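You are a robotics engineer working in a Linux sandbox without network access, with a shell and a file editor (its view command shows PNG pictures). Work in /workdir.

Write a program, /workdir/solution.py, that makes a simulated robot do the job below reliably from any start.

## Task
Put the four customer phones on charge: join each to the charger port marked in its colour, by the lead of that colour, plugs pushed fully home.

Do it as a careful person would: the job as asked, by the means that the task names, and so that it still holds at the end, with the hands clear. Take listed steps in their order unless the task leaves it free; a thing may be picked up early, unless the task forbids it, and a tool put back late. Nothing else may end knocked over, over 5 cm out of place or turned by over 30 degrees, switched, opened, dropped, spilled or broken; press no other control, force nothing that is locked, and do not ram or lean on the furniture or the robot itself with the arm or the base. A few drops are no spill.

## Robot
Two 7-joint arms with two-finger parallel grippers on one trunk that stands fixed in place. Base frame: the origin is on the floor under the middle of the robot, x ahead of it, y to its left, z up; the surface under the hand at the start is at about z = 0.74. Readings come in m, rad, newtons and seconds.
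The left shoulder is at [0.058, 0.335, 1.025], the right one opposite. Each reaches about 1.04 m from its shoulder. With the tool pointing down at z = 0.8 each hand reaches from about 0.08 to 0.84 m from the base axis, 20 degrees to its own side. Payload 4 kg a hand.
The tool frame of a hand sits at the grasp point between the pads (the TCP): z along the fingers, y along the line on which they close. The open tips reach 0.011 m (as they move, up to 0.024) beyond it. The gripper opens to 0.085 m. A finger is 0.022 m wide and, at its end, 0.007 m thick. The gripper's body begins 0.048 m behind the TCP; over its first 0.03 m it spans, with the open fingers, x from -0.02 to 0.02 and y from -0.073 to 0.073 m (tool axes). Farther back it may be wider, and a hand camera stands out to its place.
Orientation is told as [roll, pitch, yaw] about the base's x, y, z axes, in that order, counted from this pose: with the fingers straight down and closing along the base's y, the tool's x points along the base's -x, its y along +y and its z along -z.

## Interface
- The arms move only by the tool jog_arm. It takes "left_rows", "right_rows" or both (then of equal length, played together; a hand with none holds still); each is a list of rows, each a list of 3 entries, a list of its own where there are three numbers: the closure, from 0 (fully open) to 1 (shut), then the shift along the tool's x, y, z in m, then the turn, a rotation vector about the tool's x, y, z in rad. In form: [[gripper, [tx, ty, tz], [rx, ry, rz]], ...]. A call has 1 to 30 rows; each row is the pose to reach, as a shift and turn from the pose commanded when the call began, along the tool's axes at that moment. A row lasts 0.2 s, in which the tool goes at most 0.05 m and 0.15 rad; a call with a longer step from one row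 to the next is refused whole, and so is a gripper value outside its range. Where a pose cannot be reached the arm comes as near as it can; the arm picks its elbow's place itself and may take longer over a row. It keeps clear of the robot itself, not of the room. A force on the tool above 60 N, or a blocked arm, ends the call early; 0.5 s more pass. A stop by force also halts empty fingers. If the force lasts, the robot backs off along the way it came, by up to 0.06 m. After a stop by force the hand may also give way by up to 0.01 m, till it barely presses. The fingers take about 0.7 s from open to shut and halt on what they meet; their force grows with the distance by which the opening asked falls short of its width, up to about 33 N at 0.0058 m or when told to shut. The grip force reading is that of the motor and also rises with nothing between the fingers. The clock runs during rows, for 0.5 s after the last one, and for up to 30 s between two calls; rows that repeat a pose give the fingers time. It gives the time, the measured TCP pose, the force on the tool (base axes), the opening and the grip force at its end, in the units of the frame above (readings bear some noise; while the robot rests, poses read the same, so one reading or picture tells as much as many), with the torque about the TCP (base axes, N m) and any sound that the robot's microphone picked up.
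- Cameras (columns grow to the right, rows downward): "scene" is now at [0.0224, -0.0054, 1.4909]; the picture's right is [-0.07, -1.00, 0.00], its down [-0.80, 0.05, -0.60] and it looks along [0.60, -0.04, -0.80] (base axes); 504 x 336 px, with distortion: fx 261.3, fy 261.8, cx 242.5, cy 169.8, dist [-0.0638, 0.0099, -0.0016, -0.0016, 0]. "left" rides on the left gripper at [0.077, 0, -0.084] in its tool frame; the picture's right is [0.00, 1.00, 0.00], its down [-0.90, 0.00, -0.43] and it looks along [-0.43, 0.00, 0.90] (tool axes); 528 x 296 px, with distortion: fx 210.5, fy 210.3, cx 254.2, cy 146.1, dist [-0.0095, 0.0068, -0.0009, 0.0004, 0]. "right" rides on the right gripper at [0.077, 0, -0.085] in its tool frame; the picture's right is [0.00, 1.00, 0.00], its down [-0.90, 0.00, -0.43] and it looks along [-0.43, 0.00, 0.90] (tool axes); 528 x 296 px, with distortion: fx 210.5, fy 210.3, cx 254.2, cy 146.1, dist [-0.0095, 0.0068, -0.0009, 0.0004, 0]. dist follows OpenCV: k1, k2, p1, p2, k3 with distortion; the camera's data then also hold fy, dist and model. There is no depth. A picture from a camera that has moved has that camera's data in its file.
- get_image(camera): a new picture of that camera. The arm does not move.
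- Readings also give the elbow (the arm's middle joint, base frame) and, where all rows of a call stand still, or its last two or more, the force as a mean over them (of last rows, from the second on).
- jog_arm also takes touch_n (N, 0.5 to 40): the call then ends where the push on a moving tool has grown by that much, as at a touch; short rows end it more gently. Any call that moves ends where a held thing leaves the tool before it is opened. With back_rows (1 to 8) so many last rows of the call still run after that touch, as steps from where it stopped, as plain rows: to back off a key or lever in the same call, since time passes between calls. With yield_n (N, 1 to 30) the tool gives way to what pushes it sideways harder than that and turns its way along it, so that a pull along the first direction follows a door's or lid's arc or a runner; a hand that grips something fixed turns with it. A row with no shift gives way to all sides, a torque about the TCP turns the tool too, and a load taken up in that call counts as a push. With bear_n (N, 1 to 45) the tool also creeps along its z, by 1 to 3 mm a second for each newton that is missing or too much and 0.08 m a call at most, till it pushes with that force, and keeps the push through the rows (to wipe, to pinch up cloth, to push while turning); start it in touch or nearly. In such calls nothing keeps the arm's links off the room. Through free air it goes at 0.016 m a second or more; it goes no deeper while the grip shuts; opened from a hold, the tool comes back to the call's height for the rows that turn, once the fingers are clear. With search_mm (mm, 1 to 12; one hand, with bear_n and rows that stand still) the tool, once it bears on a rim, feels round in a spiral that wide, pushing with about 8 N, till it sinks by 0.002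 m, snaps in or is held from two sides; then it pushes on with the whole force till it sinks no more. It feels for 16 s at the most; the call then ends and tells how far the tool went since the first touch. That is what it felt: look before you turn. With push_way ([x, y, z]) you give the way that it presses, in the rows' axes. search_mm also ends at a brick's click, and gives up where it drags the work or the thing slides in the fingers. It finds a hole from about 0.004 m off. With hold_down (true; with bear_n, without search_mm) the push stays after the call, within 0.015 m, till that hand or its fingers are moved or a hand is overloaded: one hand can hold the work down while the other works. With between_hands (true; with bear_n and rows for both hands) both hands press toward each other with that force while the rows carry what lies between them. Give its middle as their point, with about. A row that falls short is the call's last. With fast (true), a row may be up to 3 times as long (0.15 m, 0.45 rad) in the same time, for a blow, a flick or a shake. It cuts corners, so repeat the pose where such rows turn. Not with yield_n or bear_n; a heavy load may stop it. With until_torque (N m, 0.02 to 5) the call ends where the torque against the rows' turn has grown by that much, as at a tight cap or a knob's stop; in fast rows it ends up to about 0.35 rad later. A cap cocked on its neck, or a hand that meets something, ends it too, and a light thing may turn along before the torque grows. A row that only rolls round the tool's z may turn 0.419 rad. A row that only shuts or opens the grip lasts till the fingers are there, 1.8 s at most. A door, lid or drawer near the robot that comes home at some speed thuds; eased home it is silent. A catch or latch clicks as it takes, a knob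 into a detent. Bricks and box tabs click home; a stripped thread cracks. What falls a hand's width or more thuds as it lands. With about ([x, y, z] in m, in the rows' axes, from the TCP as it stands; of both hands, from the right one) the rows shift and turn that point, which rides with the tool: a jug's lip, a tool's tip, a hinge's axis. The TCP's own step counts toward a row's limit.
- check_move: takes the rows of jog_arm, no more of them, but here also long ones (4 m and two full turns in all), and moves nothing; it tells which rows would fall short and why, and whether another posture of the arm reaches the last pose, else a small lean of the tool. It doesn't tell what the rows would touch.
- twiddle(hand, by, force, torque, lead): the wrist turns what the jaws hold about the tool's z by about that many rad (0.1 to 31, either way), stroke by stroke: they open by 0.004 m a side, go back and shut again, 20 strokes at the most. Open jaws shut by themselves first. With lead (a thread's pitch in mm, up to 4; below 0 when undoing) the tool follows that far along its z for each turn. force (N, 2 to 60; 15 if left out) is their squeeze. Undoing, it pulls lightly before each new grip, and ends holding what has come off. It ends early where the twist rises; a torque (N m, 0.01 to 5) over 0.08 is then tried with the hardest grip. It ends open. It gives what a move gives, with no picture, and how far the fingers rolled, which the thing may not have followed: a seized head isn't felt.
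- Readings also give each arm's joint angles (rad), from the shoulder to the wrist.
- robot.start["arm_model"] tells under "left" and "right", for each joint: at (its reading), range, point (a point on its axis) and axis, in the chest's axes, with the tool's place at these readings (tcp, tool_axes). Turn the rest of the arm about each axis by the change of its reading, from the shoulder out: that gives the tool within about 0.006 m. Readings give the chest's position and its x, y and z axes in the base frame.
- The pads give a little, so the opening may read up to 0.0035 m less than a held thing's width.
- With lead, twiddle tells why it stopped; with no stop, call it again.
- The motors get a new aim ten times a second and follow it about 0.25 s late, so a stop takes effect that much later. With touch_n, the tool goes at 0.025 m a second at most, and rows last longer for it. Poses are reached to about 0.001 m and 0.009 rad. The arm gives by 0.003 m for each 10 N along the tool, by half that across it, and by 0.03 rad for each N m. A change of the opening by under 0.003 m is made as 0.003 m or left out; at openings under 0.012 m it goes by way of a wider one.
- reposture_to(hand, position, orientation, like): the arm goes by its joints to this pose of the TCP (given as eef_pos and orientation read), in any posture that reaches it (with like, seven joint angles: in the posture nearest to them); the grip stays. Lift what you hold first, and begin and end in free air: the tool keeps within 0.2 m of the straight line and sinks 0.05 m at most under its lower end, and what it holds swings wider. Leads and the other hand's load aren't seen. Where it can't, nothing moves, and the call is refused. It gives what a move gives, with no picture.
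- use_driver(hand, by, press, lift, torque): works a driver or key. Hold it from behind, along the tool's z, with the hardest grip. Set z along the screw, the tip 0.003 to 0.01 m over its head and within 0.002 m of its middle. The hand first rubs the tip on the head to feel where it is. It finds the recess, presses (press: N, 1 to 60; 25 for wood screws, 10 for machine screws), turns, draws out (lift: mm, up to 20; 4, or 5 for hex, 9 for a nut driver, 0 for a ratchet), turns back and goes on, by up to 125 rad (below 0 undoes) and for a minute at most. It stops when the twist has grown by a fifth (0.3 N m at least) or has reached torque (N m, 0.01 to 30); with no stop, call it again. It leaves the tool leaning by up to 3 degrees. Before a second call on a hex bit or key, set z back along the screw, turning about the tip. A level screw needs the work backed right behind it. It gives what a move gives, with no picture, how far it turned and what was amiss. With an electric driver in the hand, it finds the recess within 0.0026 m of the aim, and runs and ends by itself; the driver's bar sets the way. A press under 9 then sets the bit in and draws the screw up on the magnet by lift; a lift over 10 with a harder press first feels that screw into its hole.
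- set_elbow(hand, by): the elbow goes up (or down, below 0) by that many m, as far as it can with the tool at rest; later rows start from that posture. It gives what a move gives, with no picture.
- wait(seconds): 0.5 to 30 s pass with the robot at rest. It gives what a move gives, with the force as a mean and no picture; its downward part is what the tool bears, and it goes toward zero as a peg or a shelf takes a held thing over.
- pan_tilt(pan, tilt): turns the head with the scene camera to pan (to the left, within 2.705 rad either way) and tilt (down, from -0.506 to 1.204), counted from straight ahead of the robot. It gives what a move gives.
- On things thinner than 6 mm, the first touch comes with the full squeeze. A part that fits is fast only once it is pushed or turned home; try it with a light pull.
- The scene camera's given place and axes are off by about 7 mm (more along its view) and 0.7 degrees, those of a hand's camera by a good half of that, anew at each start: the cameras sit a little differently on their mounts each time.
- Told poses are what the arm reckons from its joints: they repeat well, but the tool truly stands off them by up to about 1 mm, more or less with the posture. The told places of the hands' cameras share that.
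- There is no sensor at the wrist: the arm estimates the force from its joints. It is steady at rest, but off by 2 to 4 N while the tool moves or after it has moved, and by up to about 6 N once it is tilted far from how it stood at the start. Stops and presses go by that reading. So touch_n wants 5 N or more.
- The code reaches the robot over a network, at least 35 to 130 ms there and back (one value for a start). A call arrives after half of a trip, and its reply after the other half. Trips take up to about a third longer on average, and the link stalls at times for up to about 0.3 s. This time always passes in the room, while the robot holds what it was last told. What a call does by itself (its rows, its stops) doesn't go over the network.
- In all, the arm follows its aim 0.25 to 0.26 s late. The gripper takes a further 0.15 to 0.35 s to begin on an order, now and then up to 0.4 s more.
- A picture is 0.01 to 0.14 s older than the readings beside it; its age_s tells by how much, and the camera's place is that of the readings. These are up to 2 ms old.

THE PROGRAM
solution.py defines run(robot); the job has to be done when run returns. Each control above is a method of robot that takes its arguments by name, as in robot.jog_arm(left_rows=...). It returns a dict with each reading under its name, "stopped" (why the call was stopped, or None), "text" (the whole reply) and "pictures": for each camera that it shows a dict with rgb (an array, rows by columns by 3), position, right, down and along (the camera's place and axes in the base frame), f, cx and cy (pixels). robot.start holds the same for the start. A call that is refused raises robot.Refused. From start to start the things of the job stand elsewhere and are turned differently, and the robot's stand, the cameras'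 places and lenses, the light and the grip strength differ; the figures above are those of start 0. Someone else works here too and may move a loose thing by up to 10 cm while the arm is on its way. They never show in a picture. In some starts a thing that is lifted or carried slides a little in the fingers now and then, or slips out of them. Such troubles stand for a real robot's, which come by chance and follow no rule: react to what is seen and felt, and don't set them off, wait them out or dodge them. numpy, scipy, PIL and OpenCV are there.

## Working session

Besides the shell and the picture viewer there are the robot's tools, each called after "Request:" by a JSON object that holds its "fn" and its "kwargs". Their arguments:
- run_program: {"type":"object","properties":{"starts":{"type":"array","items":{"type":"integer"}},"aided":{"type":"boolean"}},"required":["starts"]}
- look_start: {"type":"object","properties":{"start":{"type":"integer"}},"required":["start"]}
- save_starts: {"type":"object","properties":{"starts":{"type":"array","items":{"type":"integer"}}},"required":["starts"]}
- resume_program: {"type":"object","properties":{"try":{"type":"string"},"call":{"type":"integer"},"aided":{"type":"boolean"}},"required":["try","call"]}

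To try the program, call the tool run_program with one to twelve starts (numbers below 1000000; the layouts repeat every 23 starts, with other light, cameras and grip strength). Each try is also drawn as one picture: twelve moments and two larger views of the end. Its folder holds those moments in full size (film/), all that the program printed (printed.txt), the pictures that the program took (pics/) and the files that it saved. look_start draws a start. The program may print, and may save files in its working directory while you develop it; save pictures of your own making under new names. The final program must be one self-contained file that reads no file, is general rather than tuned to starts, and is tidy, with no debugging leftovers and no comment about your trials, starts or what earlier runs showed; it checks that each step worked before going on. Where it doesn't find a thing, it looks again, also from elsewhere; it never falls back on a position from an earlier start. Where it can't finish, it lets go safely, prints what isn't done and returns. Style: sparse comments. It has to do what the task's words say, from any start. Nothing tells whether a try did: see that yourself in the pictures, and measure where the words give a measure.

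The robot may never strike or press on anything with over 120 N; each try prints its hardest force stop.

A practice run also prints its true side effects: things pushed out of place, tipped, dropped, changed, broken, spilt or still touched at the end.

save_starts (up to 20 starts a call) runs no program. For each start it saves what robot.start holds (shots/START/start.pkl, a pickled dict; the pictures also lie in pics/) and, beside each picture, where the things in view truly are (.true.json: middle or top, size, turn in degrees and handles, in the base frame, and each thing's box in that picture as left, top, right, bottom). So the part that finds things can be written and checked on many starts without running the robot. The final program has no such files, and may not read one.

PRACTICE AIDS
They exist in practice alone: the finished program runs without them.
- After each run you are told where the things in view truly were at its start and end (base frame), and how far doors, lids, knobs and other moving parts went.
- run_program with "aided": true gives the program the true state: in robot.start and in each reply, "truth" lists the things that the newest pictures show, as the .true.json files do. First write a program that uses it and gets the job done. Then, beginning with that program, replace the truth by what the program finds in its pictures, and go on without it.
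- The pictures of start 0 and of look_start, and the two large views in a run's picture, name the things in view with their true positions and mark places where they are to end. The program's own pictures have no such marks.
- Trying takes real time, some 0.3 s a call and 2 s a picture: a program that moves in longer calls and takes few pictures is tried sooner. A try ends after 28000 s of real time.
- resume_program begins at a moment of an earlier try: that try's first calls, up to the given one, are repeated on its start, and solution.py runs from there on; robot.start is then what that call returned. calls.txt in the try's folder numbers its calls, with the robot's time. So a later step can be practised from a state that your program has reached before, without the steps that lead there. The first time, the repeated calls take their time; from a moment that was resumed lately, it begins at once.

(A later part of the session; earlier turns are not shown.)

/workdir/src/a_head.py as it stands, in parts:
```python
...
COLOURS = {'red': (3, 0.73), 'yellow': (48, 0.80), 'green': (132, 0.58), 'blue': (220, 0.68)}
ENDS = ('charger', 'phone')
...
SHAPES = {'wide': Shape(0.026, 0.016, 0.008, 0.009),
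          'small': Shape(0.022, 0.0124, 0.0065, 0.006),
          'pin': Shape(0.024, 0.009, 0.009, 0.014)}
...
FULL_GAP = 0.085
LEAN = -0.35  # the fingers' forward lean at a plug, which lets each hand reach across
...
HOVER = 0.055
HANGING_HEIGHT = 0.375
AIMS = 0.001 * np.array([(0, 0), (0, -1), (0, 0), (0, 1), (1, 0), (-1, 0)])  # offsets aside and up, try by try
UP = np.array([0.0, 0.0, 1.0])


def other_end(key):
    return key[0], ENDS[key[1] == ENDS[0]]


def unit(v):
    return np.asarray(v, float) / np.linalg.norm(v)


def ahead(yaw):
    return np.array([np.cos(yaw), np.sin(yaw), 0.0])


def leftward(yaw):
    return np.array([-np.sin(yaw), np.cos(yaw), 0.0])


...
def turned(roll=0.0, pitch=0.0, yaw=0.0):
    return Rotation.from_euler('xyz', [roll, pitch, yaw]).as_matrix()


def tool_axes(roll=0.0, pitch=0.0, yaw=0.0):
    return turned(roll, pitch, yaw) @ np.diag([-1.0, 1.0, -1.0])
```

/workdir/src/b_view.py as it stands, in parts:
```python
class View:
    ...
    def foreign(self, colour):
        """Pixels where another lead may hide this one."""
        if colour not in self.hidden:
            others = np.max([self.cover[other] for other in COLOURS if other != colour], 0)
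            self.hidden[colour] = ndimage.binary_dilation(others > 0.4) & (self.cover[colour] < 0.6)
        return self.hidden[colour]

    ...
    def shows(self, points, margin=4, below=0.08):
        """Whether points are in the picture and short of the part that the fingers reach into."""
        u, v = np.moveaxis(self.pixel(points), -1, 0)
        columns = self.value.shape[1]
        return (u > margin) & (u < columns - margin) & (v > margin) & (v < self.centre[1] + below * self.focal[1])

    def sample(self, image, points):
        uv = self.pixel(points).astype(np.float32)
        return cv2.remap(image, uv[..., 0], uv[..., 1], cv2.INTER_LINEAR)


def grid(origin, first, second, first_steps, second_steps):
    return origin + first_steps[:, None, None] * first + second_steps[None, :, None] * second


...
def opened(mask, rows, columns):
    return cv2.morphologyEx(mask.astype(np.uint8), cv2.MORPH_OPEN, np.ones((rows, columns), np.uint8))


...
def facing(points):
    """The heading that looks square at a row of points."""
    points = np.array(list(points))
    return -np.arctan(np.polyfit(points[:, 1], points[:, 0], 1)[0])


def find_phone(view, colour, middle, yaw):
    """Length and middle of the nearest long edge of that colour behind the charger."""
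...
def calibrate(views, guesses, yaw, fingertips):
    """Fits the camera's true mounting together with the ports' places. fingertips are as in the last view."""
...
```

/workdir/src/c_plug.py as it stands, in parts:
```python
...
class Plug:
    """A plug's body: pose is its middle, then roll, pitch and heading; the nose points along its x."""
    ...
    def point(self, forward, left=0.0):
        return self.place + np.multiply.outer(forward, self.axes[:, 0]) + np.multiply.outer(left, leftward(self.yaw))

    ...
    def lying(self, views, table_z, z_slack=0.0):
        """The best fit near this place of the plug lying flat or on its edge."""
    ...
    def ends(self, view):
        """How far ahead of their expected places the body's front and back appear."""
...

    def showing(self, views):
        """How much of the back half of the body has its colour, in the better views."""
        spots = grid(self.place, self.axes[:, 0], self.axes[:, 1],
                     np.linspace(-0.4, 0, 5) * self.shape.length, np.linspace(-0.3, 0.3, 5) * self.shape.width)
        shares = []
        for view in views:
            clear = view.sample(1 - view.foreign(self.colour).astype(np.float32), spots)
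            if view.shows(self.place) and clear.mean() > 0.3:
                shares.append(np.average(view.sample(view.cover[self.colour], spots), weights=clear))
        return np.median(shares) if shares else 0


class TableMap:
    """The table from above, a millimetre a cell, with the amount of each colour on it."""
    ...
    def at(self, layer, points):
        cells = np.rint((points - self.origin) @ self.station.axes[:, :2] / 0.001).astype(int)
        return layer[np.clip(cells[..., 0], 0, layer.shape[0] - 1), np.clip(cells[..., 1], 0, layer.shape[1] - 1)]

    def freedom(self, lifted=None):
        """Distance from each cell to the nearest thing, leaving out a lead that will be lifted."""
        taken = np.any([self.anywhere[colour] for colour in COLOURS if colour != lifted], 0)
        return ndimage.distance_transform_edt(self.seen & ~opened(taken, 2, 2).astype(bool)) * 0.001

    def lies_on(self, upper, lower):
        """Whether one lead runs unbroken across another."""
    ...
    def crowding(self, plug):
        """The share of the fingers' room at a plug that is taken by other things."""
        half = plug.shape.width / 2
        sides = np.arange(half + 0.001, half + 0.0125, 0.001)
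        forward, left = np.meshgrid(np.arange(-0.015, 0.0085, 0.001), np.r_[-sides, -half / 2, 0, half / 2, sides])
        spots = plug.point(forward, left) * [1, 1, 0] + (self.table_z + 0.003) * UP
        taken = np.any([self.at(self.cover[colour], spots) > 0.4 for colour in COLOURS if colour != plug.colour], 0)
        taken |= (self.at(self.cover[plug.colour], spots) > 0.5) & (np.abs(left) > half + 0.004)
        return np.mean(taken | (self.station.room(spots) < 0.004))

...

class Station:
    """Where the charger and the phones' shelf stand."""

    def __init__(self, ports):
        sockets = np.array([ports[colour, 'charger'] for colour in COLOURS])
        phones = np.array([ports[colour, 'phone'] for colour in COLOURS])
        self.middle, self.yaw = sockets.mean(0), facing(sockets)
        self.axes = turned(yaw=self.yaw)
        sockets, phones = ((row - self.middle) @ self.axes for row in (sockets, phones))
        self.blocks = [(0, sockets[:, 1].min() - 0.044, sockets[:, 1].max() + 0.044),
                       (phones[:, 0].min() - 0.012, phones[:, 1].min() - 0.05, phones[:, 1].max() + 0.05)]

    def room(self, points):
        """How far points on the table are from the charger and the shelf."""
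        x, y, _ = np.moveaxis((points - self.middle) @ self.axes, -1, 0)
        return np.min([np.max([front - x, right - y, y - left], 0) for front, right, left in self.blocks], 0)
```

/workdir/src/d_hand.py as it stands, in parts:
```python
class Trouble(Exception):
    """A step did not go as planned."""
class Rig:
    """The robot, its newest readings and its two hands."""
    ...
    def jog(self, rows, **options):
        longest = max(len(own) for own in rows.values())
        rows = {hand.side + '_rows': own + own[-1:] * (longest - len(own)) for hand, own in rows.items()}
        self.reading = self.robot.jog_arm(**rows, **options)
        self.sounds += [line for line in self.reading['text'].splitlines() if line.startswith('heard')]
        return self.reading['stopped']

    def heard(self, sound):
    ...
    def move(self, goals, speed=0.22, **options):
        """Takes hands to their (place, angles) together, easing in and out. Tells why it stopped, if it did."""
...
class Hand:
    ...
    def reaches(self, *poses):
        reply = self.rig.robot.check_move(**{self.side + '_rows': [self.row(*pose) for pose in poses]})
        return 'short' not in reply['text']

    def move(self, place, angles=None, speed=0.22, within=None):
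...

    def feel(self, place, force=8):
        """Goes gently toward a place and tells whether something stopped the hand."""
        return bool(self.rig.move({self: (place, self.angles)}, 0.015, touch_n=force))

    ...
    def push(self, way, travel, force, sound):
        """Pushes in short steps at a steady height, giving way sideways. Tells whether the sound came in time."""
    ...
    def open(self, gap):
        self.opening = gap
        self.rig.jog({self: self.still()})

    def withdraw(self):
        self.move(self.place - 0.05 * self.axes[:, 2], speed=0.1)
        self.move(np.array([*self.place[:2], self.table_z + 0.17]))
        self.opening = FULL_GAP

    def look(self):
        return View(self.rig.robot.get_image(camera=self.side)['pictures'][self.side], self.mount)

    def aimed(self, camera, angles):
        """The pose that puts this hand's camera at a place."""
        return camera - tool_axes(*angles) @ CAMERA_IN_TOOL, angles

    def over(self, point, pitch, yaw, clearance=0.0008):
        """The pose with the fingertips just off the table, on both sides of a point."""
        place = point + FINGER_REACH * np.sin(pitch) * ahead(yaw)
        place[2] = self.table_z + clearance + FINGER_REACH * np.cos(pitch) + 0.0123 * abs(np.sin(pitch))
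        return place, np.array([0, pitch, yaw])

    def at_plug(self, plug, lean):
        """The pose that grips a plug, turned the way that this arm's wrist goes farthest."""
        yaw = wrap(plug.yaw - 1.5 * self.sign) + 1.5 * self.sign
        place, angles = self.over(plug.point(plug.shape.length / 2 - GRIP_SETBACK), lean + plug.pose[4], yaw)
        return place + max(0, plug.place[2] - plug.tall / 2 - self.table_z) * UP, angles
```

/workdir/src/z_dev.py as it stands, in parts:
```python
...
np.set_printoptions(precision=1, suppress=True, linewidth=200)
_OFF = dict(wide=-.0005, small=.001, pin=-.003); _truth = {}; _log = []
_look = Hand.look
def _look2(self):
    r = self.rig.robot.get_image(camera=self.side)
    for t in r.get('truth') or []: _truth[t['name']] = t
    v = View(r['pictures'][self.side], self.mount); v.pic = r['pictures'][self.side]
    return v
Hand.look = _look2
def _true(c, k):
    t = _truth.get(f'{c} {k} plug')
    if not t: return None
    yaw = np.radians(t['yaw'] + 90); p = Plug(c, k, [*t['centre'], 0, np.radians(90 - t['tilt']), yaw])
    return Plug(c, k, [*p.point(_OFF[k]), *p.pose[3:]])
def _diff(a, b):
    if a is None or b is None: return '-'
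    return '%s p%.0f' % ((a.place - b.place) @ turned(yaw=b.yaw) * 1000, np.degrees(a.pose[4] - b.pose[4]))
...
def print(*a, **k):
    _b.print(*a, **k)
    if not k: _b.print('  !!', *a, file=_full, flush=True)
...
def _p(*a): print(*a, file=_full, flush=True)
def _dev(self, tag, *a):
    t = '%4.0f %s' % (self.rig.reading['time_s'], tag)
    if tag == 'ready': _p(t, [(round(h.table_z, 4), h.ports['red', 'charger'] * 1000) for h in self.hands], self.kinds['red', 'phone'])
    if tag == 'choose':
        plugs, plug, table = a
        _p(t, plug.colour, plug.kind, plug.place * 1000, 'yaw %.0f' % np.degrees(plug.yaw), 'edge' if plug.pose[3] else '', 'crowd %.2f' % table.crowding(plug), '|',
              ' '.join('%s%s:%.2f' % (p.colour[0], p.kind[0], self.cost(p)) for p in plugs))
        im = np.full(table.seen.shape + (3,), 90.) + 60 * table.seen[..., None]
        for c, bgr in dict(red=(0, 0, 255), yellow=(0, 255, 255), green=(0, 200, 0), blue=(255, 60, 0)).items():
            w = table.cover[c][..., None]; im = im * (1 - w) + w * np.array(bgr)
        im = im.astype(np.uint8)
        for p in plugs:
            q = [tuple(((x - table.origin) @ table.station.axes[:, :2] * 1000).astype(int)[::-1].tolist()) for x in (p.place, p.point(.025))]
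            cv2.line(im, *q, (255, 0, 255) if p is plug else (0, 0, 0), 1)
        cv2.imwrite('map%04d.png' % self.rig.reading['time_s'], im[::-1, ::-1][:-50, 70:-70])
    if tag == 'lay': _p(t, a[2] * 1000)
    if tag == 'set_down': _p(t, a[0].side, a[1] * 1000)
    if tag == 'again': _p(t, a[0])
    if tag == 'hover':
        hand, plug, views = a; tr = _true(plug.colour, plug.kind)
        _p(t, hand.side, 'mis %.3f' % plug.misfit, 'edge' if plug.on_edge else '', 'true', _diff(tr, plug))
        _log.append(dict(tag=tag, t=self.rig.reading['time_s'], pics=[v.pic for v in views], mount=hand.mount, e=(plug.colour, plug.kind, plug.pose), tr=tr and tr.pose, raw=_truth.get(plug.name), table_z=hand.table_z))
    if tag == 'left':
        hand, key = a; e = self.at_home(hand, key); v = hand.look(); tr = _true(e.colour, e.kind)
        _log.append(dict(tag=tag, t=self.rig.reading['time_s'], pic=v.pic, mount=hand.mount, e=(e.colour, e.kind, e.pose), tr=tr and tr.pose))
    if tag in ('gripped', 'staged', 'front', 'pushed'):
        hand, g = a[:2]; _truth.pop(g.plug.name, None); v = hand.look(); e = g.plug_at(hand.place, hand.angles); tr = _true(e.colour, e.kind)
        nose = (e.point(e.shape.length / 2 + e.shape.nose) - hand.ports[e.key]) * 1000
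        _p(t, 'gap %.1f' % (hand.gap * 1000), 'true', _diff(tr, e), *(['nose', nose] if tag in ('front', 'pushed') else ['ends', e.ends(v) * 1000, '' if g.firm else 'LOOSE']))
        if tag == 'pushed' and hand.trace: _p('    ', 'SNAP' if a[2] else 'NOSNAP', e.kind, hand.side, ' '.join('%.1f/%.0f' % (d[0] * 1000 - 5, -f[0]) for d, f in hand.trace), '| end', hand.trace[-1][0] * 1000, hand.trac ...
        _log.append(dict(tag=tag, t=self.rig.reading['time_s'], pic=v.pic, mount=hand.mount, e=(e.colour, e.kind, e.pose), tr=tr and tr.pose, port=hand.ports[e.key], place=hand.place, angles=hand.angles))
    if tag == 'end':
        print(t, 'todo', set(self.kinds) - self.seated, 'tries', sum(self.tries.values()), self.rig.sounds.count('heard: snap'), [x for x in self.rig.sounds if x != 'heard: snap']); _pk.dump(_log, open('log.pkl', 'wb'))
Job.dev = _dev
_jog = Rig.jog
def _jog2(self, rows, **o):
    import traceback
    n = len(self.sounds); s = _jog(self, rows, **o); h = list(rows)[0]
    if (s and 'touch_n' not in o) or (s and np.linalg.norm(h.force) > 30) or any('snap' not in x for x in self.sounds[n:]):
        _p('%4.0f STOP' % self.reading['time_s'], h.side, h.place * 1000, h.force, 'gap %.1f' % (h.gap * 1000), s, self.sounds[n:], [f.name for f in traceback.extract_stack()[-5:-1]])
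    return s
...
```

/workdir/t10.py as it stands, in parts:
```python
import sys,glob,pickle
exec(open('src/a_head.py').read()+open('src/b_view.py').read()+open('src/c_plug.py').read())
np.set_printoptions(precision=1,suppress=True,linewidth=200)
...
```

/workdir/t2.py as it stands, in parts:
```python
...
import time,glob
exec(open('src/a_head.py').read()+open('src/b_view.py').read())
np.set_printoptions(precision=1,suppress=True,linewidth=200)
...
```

View /workdir/v/a.png

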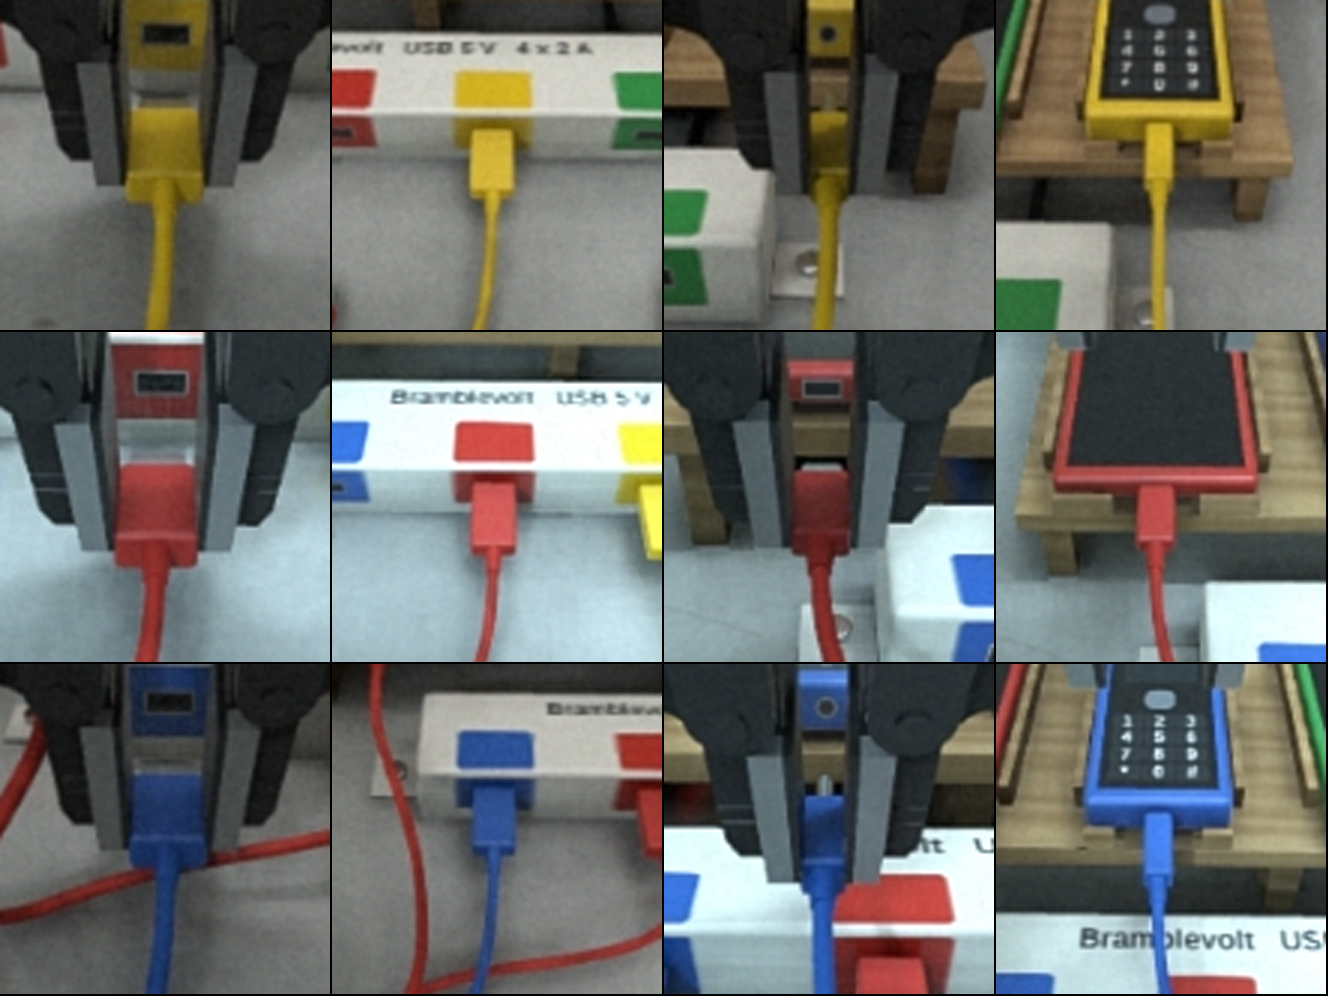

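```bash
cd /workdir && cp -r src src_025 && python - <<'E'
import re
def sub(f,a,b):
    s=open(f).read(); assert s.count(a)==1,(f,a,s.count(a)); open(f,'w').write(s.replace(a,b))
sub('src/a_head.py','''HANGING_HEIGHT = 0.375
''','''HANGING_HEIGHT = 0.375
POSTURE = [-0.1, 0.5, -0.8, 1.5, 0.4, 1.3, 2.5]  # joint angles of either arm with its elbow up and out
STEPS_PER_LEAD = 14
''')
sub('src/a_head.py','''def unit(v):''','''def both_ends(colour):
    return [(colour, end) for end in ENDS]


def unit(v):''')
sub('src/c_plug.py','''    def showing(self, views):''','''    def crossed(self, view):
        """Whether another lead runs over the top of the body."""
        top = grid(self.place + self.tall / 2 * UP, self.axes[:, 0], leftward(self.yaw),
                   np.linspace(-0.45, 0.3, 12) * self.shape.length, np.linspace(-0.45, 0.45, 11) * self.across)
        return max(view.sample(view.cover[other], top).mean() for other in COLOURS if other != self.colour) > 0.07

    def showing(self, views):''')
sub('src/c_plug.py','''    def freedom(self, lifted=None):
        """Distance from each cell to the nearest thing, leaving out a lead that will be lifted."""
        taken = np.any([self.anywhere[colour] for colour in COLOURS if colour != lifted], 0)
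        return ndimage.distance_transform_edt(self.seen & ~opened(taken, 2, 2).astype(bool)) * 0.001
''','''    def freedom(self, colours):
        """Distance from each cell to the nearest of these leads or to the end of the open table."""
        taken = np.any([self.anywhere[colour] for colour in colours], 0)
        return ndimage.distance_transform_edt(self.seen & ~opened(taken, 2, 2).astype(bool)) * 0.001

    def overhead(self, plug, aside):
        """How much of the fingers' way down, at or beside a plug, is taken by other leads in the air."""
        half = plug.across / 2 + 0.012
        level = grid(plug.place + aside, ahead(plug.yaw), leftward(plug.yaw),
                     np.arange(-0.02, 0.0121, 0.002), np.arange(-half, half, 0.001)).reshape(-1, 3)
        spots = level + np.arange(plug.tall / 2 + 0.005, 0.06, 0.001)[:, None, None] * UP
        shown = [view.shows(spots) for view in self.views]
        filled = [np.min([np.where(mask, view.sample(view.cover[colour], spots), 1)
                          for view, mask in zip(self.views, shown)], 0) > 0.3 for colour in others(plug.colour)]
        return (np.any(filled, 0) & (np.sum(shown, 0) > 1)).any(0).mean()

    def way_in(self, plug):
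        """Where beside a plug to go down, so that no lead in the air comes between the fingers."""
        room = min(self.station.room(plug.place), 0.03) - 0.001
        choices = [reach * ahead(plug.yaw + turn) for reach in (0, 0.015, 0.03, 0.045)
                   for turn in np.radians([90, -90, 135, -135, 180, 45, -45])][6:]
        return min((aside for aside in choices if self.station.room(plug.place + aside) > room),
                   key=lambda aside: self.overhead(plug, aside) + 0.4 * np.linalg.norm(aside))
''')
s=open('src/c_plug.py').read()
s=s.replace("for other in COLOURS if other != self.colour)","for other in others(self.colour))").replace("for colour in COLOURS if colour != plug.colour]","for colour in others(plug.colour)]")
i=s.index('class Station:')
s=s[:i]+'''class Station:
    """Where the charger and the phones' shelf stand. Its own axes start at the middle of the charger's face."""

    def __init__(self, ports):
        sockets = [ports[colour, 'charger'] for colour in COLOURS]
        self.middle, self.yaw = np.mean(sockets, 0), facing(sockets)
        self.axes = turned(yaw=self.yaw)
        self.left = {key: self.local(port)[1] for key, port in ports.items()}
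        self.blocks = []
        for end, ledge, margin in (('charger', 0, 0.044), ('phone', 0.012, 0.05)):
            x, y, _ = self.local(np.array([ports[colour, end] for colour in COLOURS]))
            self.blocks.append((x.min() - ledge, y.min() - margin, y.max() + margin))

    def local(self, points):
        return np.moveaxis((points - self.middle) @ self.axes, -1, 0)

    def spots(self, backs, lefts):
        return grid(self.middle, -self.axes[:, 0], self.axes[:, 1], backs, lefts)

    def room(self, points):
        """How far points on the table are from the charger and the shelf."""
        x, y, _ = self.local(points)
        return np.min([np.max([front - x, right - y, y - left], 0) for front, right, left in self.blocks], 0)

    def clearance(self, colour, points):
        """How far points on the table are from lying under the loop that a lead makes between its ports."""
        x, y, _ = self.local(points)
        right, left = sorted(self.left[key] for key in both_ends(colour))
        return np.max([-0.1 - x, right - y, y - left], 0)

    def overhung(self, colour):
        """The leads whose charger ports this lead will hang over."""
        return [other for other in others(colour) if abs(self.left[colour, 'phone'] - self.left[other, 'charger']) < 0.025]
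'''
open('src/c_plug.py','w').write(s)
sub('src/a_head.py','''def both_ends(colour):''','''def others(colour):
    return [other for other in COLOURS if other != colour]


def both_ends(colour):''')
sub('src/b_view.py','''            others = np.max([self.cover[other] for other in COLOURS if other != colour], 0)
            self.hidden[colour] = ndimage.binary_dilation(others > 0.4)''','''            cover = np.max([self.cover[other] for other in others(colour)], 0)
            self.hidden[colour] = ndimage.binary_dilation(cover > 0.4)''')
sub('src/d_hand.py','''        self.reading = self.robot.jog_arm(**rows, **options)
        self.sounds += [line for line in self.reading['text'].splitlines() if line.startswith('heard')]
        return self.reading['stopped']
''','''        return self.call(self.robot.jog_arm, **rows, **options)

    def call(self, control, **arguments):
        try:
            self.reading = control(**arguments)
        except self.robot.Refused as refusal:
            return f'refused: {refusal}'
        self.sounds += [line for line in self.reading['text'].splitlines() if line.startswith('heard')]
        return self.reading['stopped']
''')
sub('src/d_hand.py','''    def feel(self, place, force=8):''','''    def straighten(self):
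        """Brings the arm into the posture in which it reaches farthest, with the hand where it is."""
        if np.abs(np.subtract(self.rig.reading[self.side + '_joint angles'], POSTURE)).max() > 0.9:
            self.rig.call(self.rig.robot.reposture_to, hand=self.side, position=self.place.tolist(),
                          orientation=self.angles.tolist(), like=POSTURE)

    def feel(self, place, force=8):''')
E
cat > src/e_job.py <<'E'
class Grasp:
    """How a plug sits in a hand. A firm grasp is one that can push it home."""

    def __init__(self, plug, place, angles, firm=True):
        self.plug, self.pitch, self.firm = plug, plug.pose[4] - angles[1], firm
        self.offset = (plug.place - place) @ tool_axes(*angles) * [1, 0, 1]
        self.lean, self.height = angles[1], place[2]

    def plug_at(self, place, angles):
        return Plug(self.plug.colour, self.plug.kind,
                    [*place + tool_axes(*angles) @ self.offset, self.plug.pose[3], angles[1] + self.pitch, angles[2]])

    def pose_for(self, nose, yaw):
        """The hand's pose that holds the plug level with the tip of its nose at a place."""
        angles = np.array([0, -self.pitch, yaw])
        body = nose - (self.plug.shape.length / 2 + self.plug.shape.nose) * ahead(yaw)
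        return body - tool_axes(*angles) @ self.offset, angles


class Job:
    def __init__(self, robot):
        self.rig = Rig(robot)
        self.hands = self.rig.hands
        self.station, self.table, self.kinds, self.plugs = None, None, {}, {}
        self.seated, self.bends, self.landings = set(), {}, {colour: [] for colour in COLOURS}
        self.steps, self.moves, self.misses, self.pushes = Counter(), Counter(), Counter(), Counter()

    # ---- finding things

    def park(self):
        goals = {hand: ([0.45, 0.37 * hand.sign, 0.97], [0, LEAN, 0]) for hand in self.hands}
        if any(np.linalg.norm(hand.place - place) > 0.02 for hand, (place, _) in goals.items()):
            self.rig.move(goals)
            self.dev('park')
            for hand in self.hands:
                hand.straighten()

    def find_ports_roughly(self):
        self.park()
        for x, y, z, pitch in ((0.58, 0, 0.94, -0.3), (0.55, 0.1, 0.96, -0.4), (0.55, -0.1, 0.96, -0.4),
                               (0.5, 0, 1.0, -0.2), (0.64, 0, 0.98, -0.5)):
            self.rig.move({hand: ([x, y + 0.14 * hand.sign, z], [0, pitch, 0]) for hand in self.hands})
            views = [hand.look() for hand in self.hands]
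            rows = [marks for marks in map(find_marks, views) if marks]
            if not rows:
                continue
            marks, guesses = rows[0], {}
            middle, yaw = np.mean(list(marks.values()), 0), facing(marks.values())
            for colour in COLOURS:
                guesses[colour, 'charger'] = marks[colour] - 0.012 * ahead(yaw) - 0.011 * UP
                length, edge = max((find_phone(view, colour, middle, yaw) for view in views), key=lambda f: f[0])
                if length:
                    guesses[colour, 'phone'] = edge - 0.006 * ahead(yaw)
            if len(guesses) == 8:
                return guesses
        raise Trouble('the charger and the four phones were not found')

    def measure_ports(self, hand, guesses):
        """Looks at the ports from many sides, which also shows how the hand's camera really sits."""
        self.park()
        station, views = Station(guesses), []
        for shift in (0, 0.025, -0.025):
            for back, side, height, pitch, yaw in ((0.11, 0.11, 0.105, -0.7, 0), (0.1, 0.1, 0.11, -0.65, -0.5),
                                                   (0.13, 0.03, 0.09, -0.9, 0), (0.11, -0.1, 0.105, -0.7, 0),
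                                                   (0.1, -0.04, 0.11, -0.65, 0.45), (0.11, 0, 0.105, -0.7, 0),
                                                   (0.1, 0.05, 0.135, -0.4, 0)):
                camera = station.middle + station.axes @ [-back, side * hand.sign + shift, height]
                hand.move(*hand.aimed(camera, [0, pitch, station.yaw + yaw * hand.sign]), within=0.002)
                views.append(hand.look())
            tips = [hand.place + hand.axes @ [0.0079, side * hand.gap / 2, 0.0115] for side in (1, -1)]
            result = calibrate(views, guesses, station.yaw, tips)
            if result and len(result[1]) == 8 and result[3] < 1:
                hand.mount, hand.ports, widths, _ = result
                for colour in COLOURS:
                    self.kinds[colour, 'charger'] = 'wide'
                    self.kinds[colour, 'phone'] = 'small' if widths[colour, 'phone'] > 0.008 else 'pin'
                return
        raise Trouble('the ports could not be made out')

    def survey(self, shift=(0, 0, 0)):
        """Maps the table and finds the loose plugs on it."""
        views = []
        for back, side in ((0.095, 0.17), (0.225, 0.125)):
            goals = {hand: hand.aimed(self.station.middle + [-back, side * hand.sign, 0.26] + shift, [0, -0.05, 0])
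                     for hand in self.hands}
            self.rig.move(goals)
            self.rig.move(goals)
            views += [hand.look() for hand in self.hands]
        self.park()
        self.table, self.plugs = TableMap(views, self.station, np.mean([hand.table_z for hand in self.hands])), {}
        for colour in COLOURS:
            taken = [self.at_home(key).place for key in both_ends(colour) if key in self.seated]
            plugs = self.table.plugs(colour, [self.kinds[key] for key in self.loose_ends(colour)], taken)
            self.plugs.update((plug.key, plug) for plug in plugs)
            if len(plugs) == 2 and colour not in self.bends:
                wide, other = (self.plugs[key] for key in both_ends(colour))
                self.bends[colour] = np.sign((other.place - wide.place) @ leftward(wide.yaw))
        self.dev('survey')

    def feel_table(self, hand):
        self.park()
        spots = self.station.spots(np.arange(0.05, 0.18, 0.01), np.arange(0, 0.22, 0.01) * hand.sign).reshape(-1, 3)
        place, angles = hand.over(spots[np.argmax(self.table.at(self.table.freedom(COLOURS), spots))], LEAN, 0, 0)
        hand.opening = 0.02
        hand.move(place + 0.06 * UP, angles)
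        hand.move(place + 0.012 * UP, angles, 0.1)
        if not hand.feel(place - 0.012 * UP, 6):
            raise Trouble('the table was not felt')
        hand.table_z += hand.place[2] - place[2]
        hand.withdraw()

    def set_up(self):
        guesses = self.find_ports_roughly()
        for hand in self.hands:
            self.measure_ports(hand, guesses)
            guesses = hand.ports
        self.station = Station(guesses)
        self.survey()
        for hand in self.hands:
            self.feel_table(hand)
        self.dev('ready')

    def at_home(self, key, hand=None):
        kind, yaw = self.kinds[key], self.station.yaw
        return Plug(key[0], kind, [*(hand or self.hands[0]).ports[key] - SHAPES[kind].length / 2 * ahead(yaw), 0, 0, yaw])

    def in_port(self, key):
        return self.at_home(key).showing(self.table.views) > 0.6

    def loose_ends(self, colour):
        return [key for key in both_ends(colour) if key not in self.seated]

    # ---- choosing places

    def natural_side(self, key):
        """The side of its partner, 1 for left, on which a plug comes to lie by the lead's own bend."""
        return self.bends.get(key[0], -1) * (1 if key[1] == 'phone' else -1)

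    def free_spot(self, key, obstacles):
        """An open place for a plug whose partner is in its port, and how open it is."""
        spots = self.station.spots(np.arange(0.075, 0.14, 0.005),
                                   self.station.left[other_end(key)] + np.arange(-0.16, 0.161, 0.005))
        x, y, _ = self.station.local(spots)
        side, freedom = y - self.station.left[other_end(key)], self.table.freedom(obstacles)
        room = np.minimum(self.table.at(freedom, spots), self.table.at(freedom, spots - 0.025 * ahead(self.station.yaw)) + 0.01)
        worth = (np.minimum(room, 0.035) - 0.4 * np.maximum(0, 0.07 - np.abs(side)) - 0.08 * np.abs(side) + 0.05 * x
                 - 0.03 * (self.natural_side(key) * side < 0) - 0.3 * np.maximum(0, np.abs(y) - 0.22))
        for spot in self.landings[key[0]]:
            worth -= 0.3 * np.maximum(0, 0.03 - np.linalg.norm(spots - spot, axis=2))
        best = np.unravel_index(np.argmax(worth), worth.shape)
        return spots[best], room[best]

    def free_lane(self, plug):
        """Places for a plug and its partner where their whole lead lies in the open and in no other's way."""
        middles = self.station.spots(np.arange(0.075, 0.13, 0.01), np.arange(-0.23, 0.231, 0.005))
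        spots = {key: middles + 0.025 * self.natural_side(key) * self.station.axes[:, 1] for key in both_ends(plug.colour)}
        freedom = self.table.freedom(others(plug.colour))
        room = np.min([self.table.at(freedom, row + forward * self.station.axes[:, 0])
                       for row in spots.values() for forward in (0.015, -0.02, -0.06)], 0)
        worth = np.minimum(room, 0.03) - 0.04 * np.linalg.norm(spots[plug.key] - plug.place, axis=2)
        for colour in set(self.due_leads()) - {plug.colour}:
            worth += np.minimum(self.station.clearance(colour, spots[plug.colour, 'charger']), 0.055)
        best = np.unravel_index(np.argmax(worth), worth.shape)
        return spots[plug.key][best], spots[other_end(plug.key)][best]

    # ---- handling plugs

    def plan(self, plug, goal):
        """A hand and a lean to take a plug with, and whether that hand can also put it into its port."""
        port, yaw, fallback = self.hands[0].ports[plug.key], self.station.yaw, None
        hands = sorted(self.hands, key=lambda hand: -hand.sign * (plug.place[1] + goal[1]))
        for lean, hand in itertools.product((LEAN, LEAN - 0.2), hands):
            place, angles = hand.at_plug(plug, lean)
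            if hand.reaches((place + HOVER * UP, angles), (place, angles)):
                fallback = fallback or (hand, lean, False)
                if hand.reaches(Grasp(plug, place, angles).pose_for(port + 0.03 * ahead(yaw), yaw)):
                    return hand, lean, True
        for lean, hand in itertools.product((0, -LEAN), hands):
            place, angles = hand.at_plug(plug, lean)
            if not fallback and hand.reaches((place + HOVER * UP, angles), (place, angles)):
                fallback = hand, lean, False
        if not fallback:
            raise Trouble(f'the {plug.name} is out of reach')
        return fallback

    def approach(self, hand, plug, lean, refit):
        """Brings the open fingers to just above a plug, and returns the plug as they see it there."""
        hand.opening = plug.shape.width + 0.008
        aside = self.table.way_in(plug)
        low = plug.tall + 0.003 if aside.any() else 0.02
        self.dev('approach', hand, plug, aside)
        for offset, height, speed in ((aside, 0.11, 0.22), (aside, HOVER, 0.12), (0, low, 0.1)):
            place, angles = hand.at_plug(plug, lean)
            if height == low and aside.any():
                hand.move(place + aside + low * UP, angles, 0.06)
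            hand.move(place + offset + height * UP, angles, speed, within=0.002)
            if refit:
                plug = plug.lying([hand.look()], hand.table_z)
                if plug.misfit > 0.25:
                    raise Trouble(f'the {plug.name} is not where it was')
        return plug

    def grip(self, hand, plug, lean):
        place, angles = hand.at_plug(plug, lean)
        hand.move(place + 0.011 * UP, angles, 0.06, within=0.0008)
        hand.feel(place)
        for _ in range(2):
            hand.open(0)
            if abs(hand.gap - plug.shape.width) < 0.0012 or abs(hand.gap - plug.shape.height) < 0.0012:
                plug = Plug(plug.colour, plug.kind, [*plug.place, np.pi / 2 * (hand.gap < plug.shape.width - 0.003), *plug.pose[4:]])
                grasp = Grasp(plug, hand.place, hand.angles, hand.place[2] < place[2] + 0.0015 and not plug.on_edge)
                self.dev('gripped', hand, grasp)
                return grasp
            hand.open(plug.shape.width + 0.008)
            hand.move(place + 0.003 * UP, angles, 0.03)
        raise Trouble(f'the {plug.name} could not be gripped')

    def lift(self, hand, grasp):
        """Lifts the held plug a little, and puts it back if another lead is caught between the fingers."""
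        start = hand.place
        hand.move(start + 0.065 * UP, speed=0.08)
        view = hand.look()
        self.dev('lifted', hand, grasp, view)
        if grasp.plug_at(hand.place, hand.angles).crossed(view):
            hand.move(start + 0.002 * UP, speed=0.06)
            raise Trouble(f'another lead is caught over the {grasp.plug.name}')

    def pick(self, plug, goal):
        hand, lean, direct = self.plan(plug, goal)
        plug = self.approach(hand, plug, lean, True)
        self.dev('hover', hand, plug)
        grasp = self.grip(hand, plug, lean)
        grasp.firm &= direct
        self.lift(hand, grasp)
        self.misses[plug.key] = 0
        return hand, grasp

    def unplug(self, key):
        yaw = self.station.yaw
        hand, lean, _ = self.plan(self.at_home(key), self.hands[0].ports[key])
        grasp = self.grip(hand, self.approach(hand, self.at_home(key, hand), lean, False), lean)
        if not hand.push(-ahead(yaw), 0.008, 32, 'pop') and key in self.seated:
            raise Trouble(f'the {grasp.plug.name} did not come out')
        self.seated.discard(key)
        hand.move(*grasp.pose_for(hand.ports[key] - 0.03 * ahead(yaw), yaw), 0.05)
        self.lift(hand, grasp)
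        return hand, grasp

    def hang_and_lower(self, hand, spot, goal):
        """Lifts the whole lead clear of the others and lowers its free end on to a spot, on the way to a goal."""
        yaw = self.station.yaw
        above = spot + 0.015 * ahead(yaw) + 0.02 * np.sign((goal - spot) @ leftward(yaw)) * leftward(yaw)
        nose_up, top = np.array([0, LEAN - 0.7, yaw]), hand.table_z + HANGING_HEIGHT
        self.dev('lay', hand, spot)
        hand.move(np.array([np.clip(hand.place[0], above[0] - 0.02, above[0] + 0.02), hand.place[1], top]), nose_up, 0.15)
        hand.move(np.array([*above[:2], top]), nose_up, 0.1)
        hand.move(np.array([*above[:2], top - HANGING_HEIGHT / 2]), nose_up, 0.09)

    def set_down(self, hand, grasp, spot):
        """Lays the held plug flat and pointing ahead, to be taken anew."""
        goal, angles = hand.over(spot, grasp.lean, self.station.yaw)
        goal[2] = max(goal[2], min(grasp.height, goal[2] + 0.004)) + 0.001
        self.dev('set_down', hand, spot)
        hand.move(np.array([*hand.place[:2], max(hand.place[2], goal[2] + 0.07)]), speed=0.1)
        hand.move(goal + 0.07 * UP, angles, 0.1)
        if grasp.plug.on_edge:
            hand.move(goal + 0.015 * UP, angles + [0.75 * (-1) ** self.steps[grasp.plug.colour], 0, 0], 0.1)
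        else:
            hand.move(goal + 0.015 * UP, angles, 0.1)
            hand.feel(goal)
        hand.open(grasp.plug.shape.width + 0.012)
        hand.withdraw()

    def insert(self, hand, grasp):
        """Pushes the held plug home and lets go. Otherwise it stays in the hand, clear of the port."""
        plug, yaw = grasp.plug, self.station.yaw
        port, way = hand.ports[plug.key], ahead(yaw)
        hand.move(*grasp.pose_for(port - 0.04 * way + 0.035 * UP, yaw), 0.1)
        for _ in range(2):
            hand.move(*grasp.pose_for(port - 0.04 * way, yaw), 0.1)
            front, back = grasp.plug_at(hand.place, hand.angles).ends(hand.look())
            self.dev('staged', hand, grasp, front, back)
            if not -0.0024 < front < 0.0019 or front - back > 0.001:
                print(f'the {plug.name} has shifted in the fingers')
                return False
            aside, up = AIMS[self.pushes[plug.key] % len(AIMS)]
            self.pushes[plug.key] += 1
            hand.move(*grasp.pose_for(port - 0.005 * way + aside * leftward(yaw) + up * UP, yaw), 0.06, within=0.0005)
            home = hand.push(way, plug.shape.nose + 0.009, 32, 'snap')
            self.dev('pushed', hand, grasp, home)
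            if home:
                self.seated.add(plug.key)
                hand.open(plug.shape.width + 0.01)
                hand.withdraw()
                return True
            hand.move(hand.place - (plug.shape.nose + 0.008) * way, speed=0.03)
        hand.move(*grasp.pose_for(port - 0.04 * way, yaw), 0.1)
        return False

    def lay_down(self, hand, grasp):
        """Lays the whole lead of the held plug in a free lane."""
        spot, partner = self.free_lane(grasp.plug)
        self.hang_and_lower(hand, partner, spot)
        self.set_down(hand, grasp, spot)

    def deliver(self, hand, grasp):
        """Puts the held plug into its port, or else where it can be taken better."""
        key, partner = grasp.plug.key, other_end(grasp.plug.key)
        if partner in self.seated:
            if not (grasp.firm and self.insert(hand, grasp)):
                self.set_down(hand, grasp, self.free_spot(key, others(key[0]))[0])
        elif grasp.firm and key[1] == 'charger':
            spot, _ = self.free_spot(partner, others(key[0]))
            self.hang_and_lower(hand, spot, hand.ports[key])
            if self.insert(hand, grasp):
                self.landings[key[0]].append(spot)
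            else:
                self.set_down(hand, grasp, spot + 0.055 * self.natural_side(key) * self.station.axes[:, 1])
        else:
            self.lay_down(hand, grasp)

    def let_go(self):
        """Frees the hands after a mishap, first bringing down what they still hold."""
        for hand in self.hands:
            if hand.opening == 0 and hand.gap > 0.004 and hand.place[2] > hand.table_z + 0.1:
                hand.feel(np.array([*hand.place[:2], hand.table_z + 0.04]))
            if hand.opening < FULL_GAP:
                hand.open(0.028)
                hand.withdraw()

    # ---- choosing what to do

    def due_leads(self):
        """The unfinished leads that will hang over no charger port which is still to be filled."""
        left = [colour for colour in COLOURS if self.loose_ends(colour) and self.steps[colour] < STEPS_PER_LEAD]
        return [colour for colour in left if not set(self.station.overhung(colour)) & set(left)] or left

    def in_the_way(self, colour):
        """The loose leads that lie on this one, or where it will be laid or will hang."""
        if len(self.loose_ends(colour)) < 2:
            return []
        movable = [other for other in others(colour) if len(self.loose_ends(other)) == 2
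                   and self.moves[other] < 2 and self.easier_end(other)]
        spot, _ = self.free_spot((colour, 'phone'), set(others(colour)) - set(movable))
        cramped = self.free_spot((colour, 'phone'), others(colour))[1] < 0.025
        return [other for other in movable
                if self.table.lies_on(other, colour)
                or cramped and self.table.at(self.table.freedom([other]), spot) < 0.025
                or (other, 'charger') in self.plugs
                and self.station.clearance(colour, self.plugs[other, 'charger'].place) < 0.03]

    def easier_end(self, colour):
        """The plug to take a lead by: the wide one, unless it is hard to get at."""
        return min((self.plugs[key] for key in both_ends(colour) if key in self.plugs), default=None,
                   key=lambda plug: self.table.crowding(plug) + 0.1 * self.misses[plug.key] + 0.15 * (plug.kind != 'wide'))

    def step(self):
        due = self.due_leads()
        blockers = {colour: self.in_the_way(colour) for colour in due}
        colour = min(due, key=lambda c: (len(self.loose_ends(c)), len(set(blockers[c]) & set(due)), len(blockers[c])))
        self.steps[colour] += 1
        loose, plug = self.loose_ends(colour), self.easier_end(colour)
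        self.dev('choose', colour, blockers, plug)
        for key in loose:
            if key not in self.plugs and self.in_port(key):
                return self.deliver(*self.unplug(key))
        if blockers[colour]:
            plug = self.easier_end(blockers[colour][0])
            self.moves[plug.colour] += 1
            self.misses[plug.key] += 1
            return self.lay_down(*self.pick(plug, self.free_lane(plug)[0]))
        if len(loose) == 1 and self.misses[loose[0]] >= 3:
            self.misses[loose[0]] = 0
            return self.deliver(*self.unplug(other_end(loose[0])))
        self.misses[plug.key if plug else loose[0]] += 1
        if not plug:
            raise Trouble(f'no loose plug of the {colour} lead is in sight')
        self.deliver(*self.pick(plug, self.hands[0].ports[plug.key]))

    def work(self):
        self.set_up()
        shifts = itertools.cycle([(-0.02, 0.04, 0.02), (0.02, -0.04, -0.02), (0, 0, 0)])
        self.survey()
        while self.due_leads():
            try:
                self.step()
                self.survey()
            except Trouble as trouble:
                print(trouble)
                self.let_go()
                self.survey(next(shifts))


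def run(robot):
    job = Job(robot)
    try:
        job.work()
    except Trouble as trouble:
        print(trouble)
    job.dev('end')


E
python - <<'E'
s=open('/workdir/src/z_dev.py').read()
i=s.index('def _dev('); j=s.index("Job.dev = _dev")
s=s[:i]+'''def _dev(self, tag, *a):
    t = '%4.0f %s' % (self.rig.reading['time_s'], tag); now = self.rig.reading['time_s']
    if tag == 'ready': _p(t, [(round(float(h.table_z), 4), h.ports['red', 'charger'] * 1000) for h in self.hands], self.kinds['red', 'phone'])
    if tag == 'park':
        J = [np.array(self.rig.reading[h.side + '_joint angles']) for h in self.hands]
        if max(np.abs(j - POSTURE).max() for j in J) > 0.6 or now < 10: _p(t, *J)
    if tag == 'survey':
        table = self.table
        _log.append(dict(tag=tag, t=now, pics=[cv2.imencode('.png', v.pic['rgb'])[1] for v in table.views], cams=[{k: x for k, x in v.pic.items() if k != 'rgb'} for v in table.views], mounts=[h.mount for h in self.hands], ports=self.hands[0].ports, kinds=self.kinds, seated=set(self.seated), table_z=table.table_z, truth=dict(_truth)))
        sh = {k: self.at_home(k).showing(table.views) for k in self.kinds}
        _p(t, 'showing in %.2f out %.2f' % (min([v for k, v in sh.items() if k in self.seated] + [1]), max([v for k, v in sh.items() if k not in self.seated] + [0])),
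           'missing', [k for k in self.kinds if k not in self.seated and k not in self.plugs])
        im = np.full(table.seen.shape + (3,), 90.) + 60 * table.seen[..., None]
        for c, bgr in dict(red=(0, 0, 255), yellow=(0, 255, 255), green=(0, 200, 0), blue=(255, 60, 0)).items():
            w = table.cover[c][..., None]; im = im * (1 - w) + w * np.array(bgr)
        im = im.astype(np.uint8)
        for p in self.plugs.values():
            q = [tuple(((x - table.origin) @ table.station.axes[:, :2] * 1000).astype(int)[::-1].tolist()) for x in (p.place, p.point(.025))]
            cv2.line(im, *q, (0, 0, 0), 1)
        cv2.imwrite('map%04d.png' % now, im[::-1, ::-1][40:-10, 70:-70])
    if tag == 'choose':
        colour, blockers, plug = a
        _p(t, colour, *([plug.kind, self.station.local(plug.place)[:2] * 1000, 'yaw %.0f' % np.degrees(plug.yaw), 'edge' if plug.pose[3] else '', 'crowd %.2f' % self.table.crowding(plug)] if plug else ['-']), {k: v for k, v in blockers.items() if v})
    if tag == 'approach':
        o = self.table.overhead(a[1], np.zeros(3))
        if o > 0: _p(t, 'overhead %.3f' % o, 'aside', a[2] * 1000, '%.3f' % self.table.overhead(a[1], a[2]))
    if tag in ('lay', 'set_down'): _p(t, a[0].side, self.station.local(a[1])[:2] * 1000)
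    if tag == 'hover':
        hand, plug = a; tr = _true(plug.colour, plug.kind)
        _p(t, hand.side, plug.name, 'mis %.3f' % plug.misfit, 'edge' if plug.on_edge else '', 'true', _diff(tr, plug))
    if tag == 'gripped' and not a[1].firm: _p(t, 'LOOSE gap %.1f' % (a[0].gap * 1000))
    if tag in ('lifted', 'staged'):
        hand, g = a[:2]; v = _last[0]; e = g.plug_at(hand.place, hand.angles); tr = _true(e.colour, e.kind)
        _p(t, 'gap %.1f' % (hand.gap * 1000), 'true', _diff(tr, e), 'ends', e.ends(v) * 1000)
        _log.append(dict(tag=tag, t=now, pics=[cv2.imencode('.png', v.pic['rgb'])[1]], cams=[{k: x for k, x in v.pic.items() if k != 'rgb'}], mounts=[hand.mount], e=(e.colour, e.kind, e.pose), tr=tr and tr.pose))
    if tag == 'pushed':
        hand, g = a[:2]
        if hand.trace: _p('    ', 'SNAP' if a[2] else 'NOSNAP', g.plug.name, hand.side, ' '.join('%.1f/%.0f' % (d[0] * 1000 - 5, -f[0]) for d, f in hand.trace), '| end', hand.trace[-1][0] * 1000, hand.trace[-1][1])
    if tag == 'end':
        print(t, 'todo', set(self.kinds) - self.seated, 'steps', sum(self.steps.values()), self.rig.sounds.count('heard: snap'), [x for x in self.rig.sounds if x != 'heard: snap']); _pk.dump(_log, open('log.pkl', 'wb'))
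'''+s[j:]
s=s.replace("v.pic = r['pictures'][self.side]\n","v.pic = r['pictures'][self.side]; _last[:] = [v]\n").replace("_log = []","_log = []; _last = []")
open('/workdir/src/z_dev.py','w').write(s)
E
cat src/[a-z]_*.py > solution.py && python -c "
import ast;ast.parse(open('/workdir/solution.py').read())" && cat > brief.sh <<'E'
#!/bin/bash
# brief.sh run [from] [to]
awk -v a=${2:-0} -v b=${3:-99999} '{ if ($1 ~ /^[0-9]+$/) t=$1; if (t>=a && t<=b) print }' $1/full.txt | grep -v -E "ready" | sed -E 's/the commanded pose is now the measured one//; s/ +/ /g; s/ missing \[\]//; s/ \{\}$//' | cut -c1-190
E
```

```text
(no output)
```

```bash
cd /workdir && python - <<'E'
def sub(f,a,b):
    s=open(f).read(); assert s.count(a)==1,(f,a,s.count(a)); open(f,'w').write(s.replace(a,b))
sub('src/c_plug.py','''        taken = np.any([self.anywhere[colour] for colour in colours], 0)
        return ndimage.distance_transform_edt(self.seen & ~opened(taken, 2, 2).astype(bool)) * 0.001
''','''        taken = np.any([~self.seen] + [self.anywhere[colour] for colour in colours], 0)
        return ndimage.distance_transform_edt(opened(taken, 2, 2) == 0) * 0.001
''')
E
cat src/[a-z]_*.py > solution.py
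```

```text
(no output)
```

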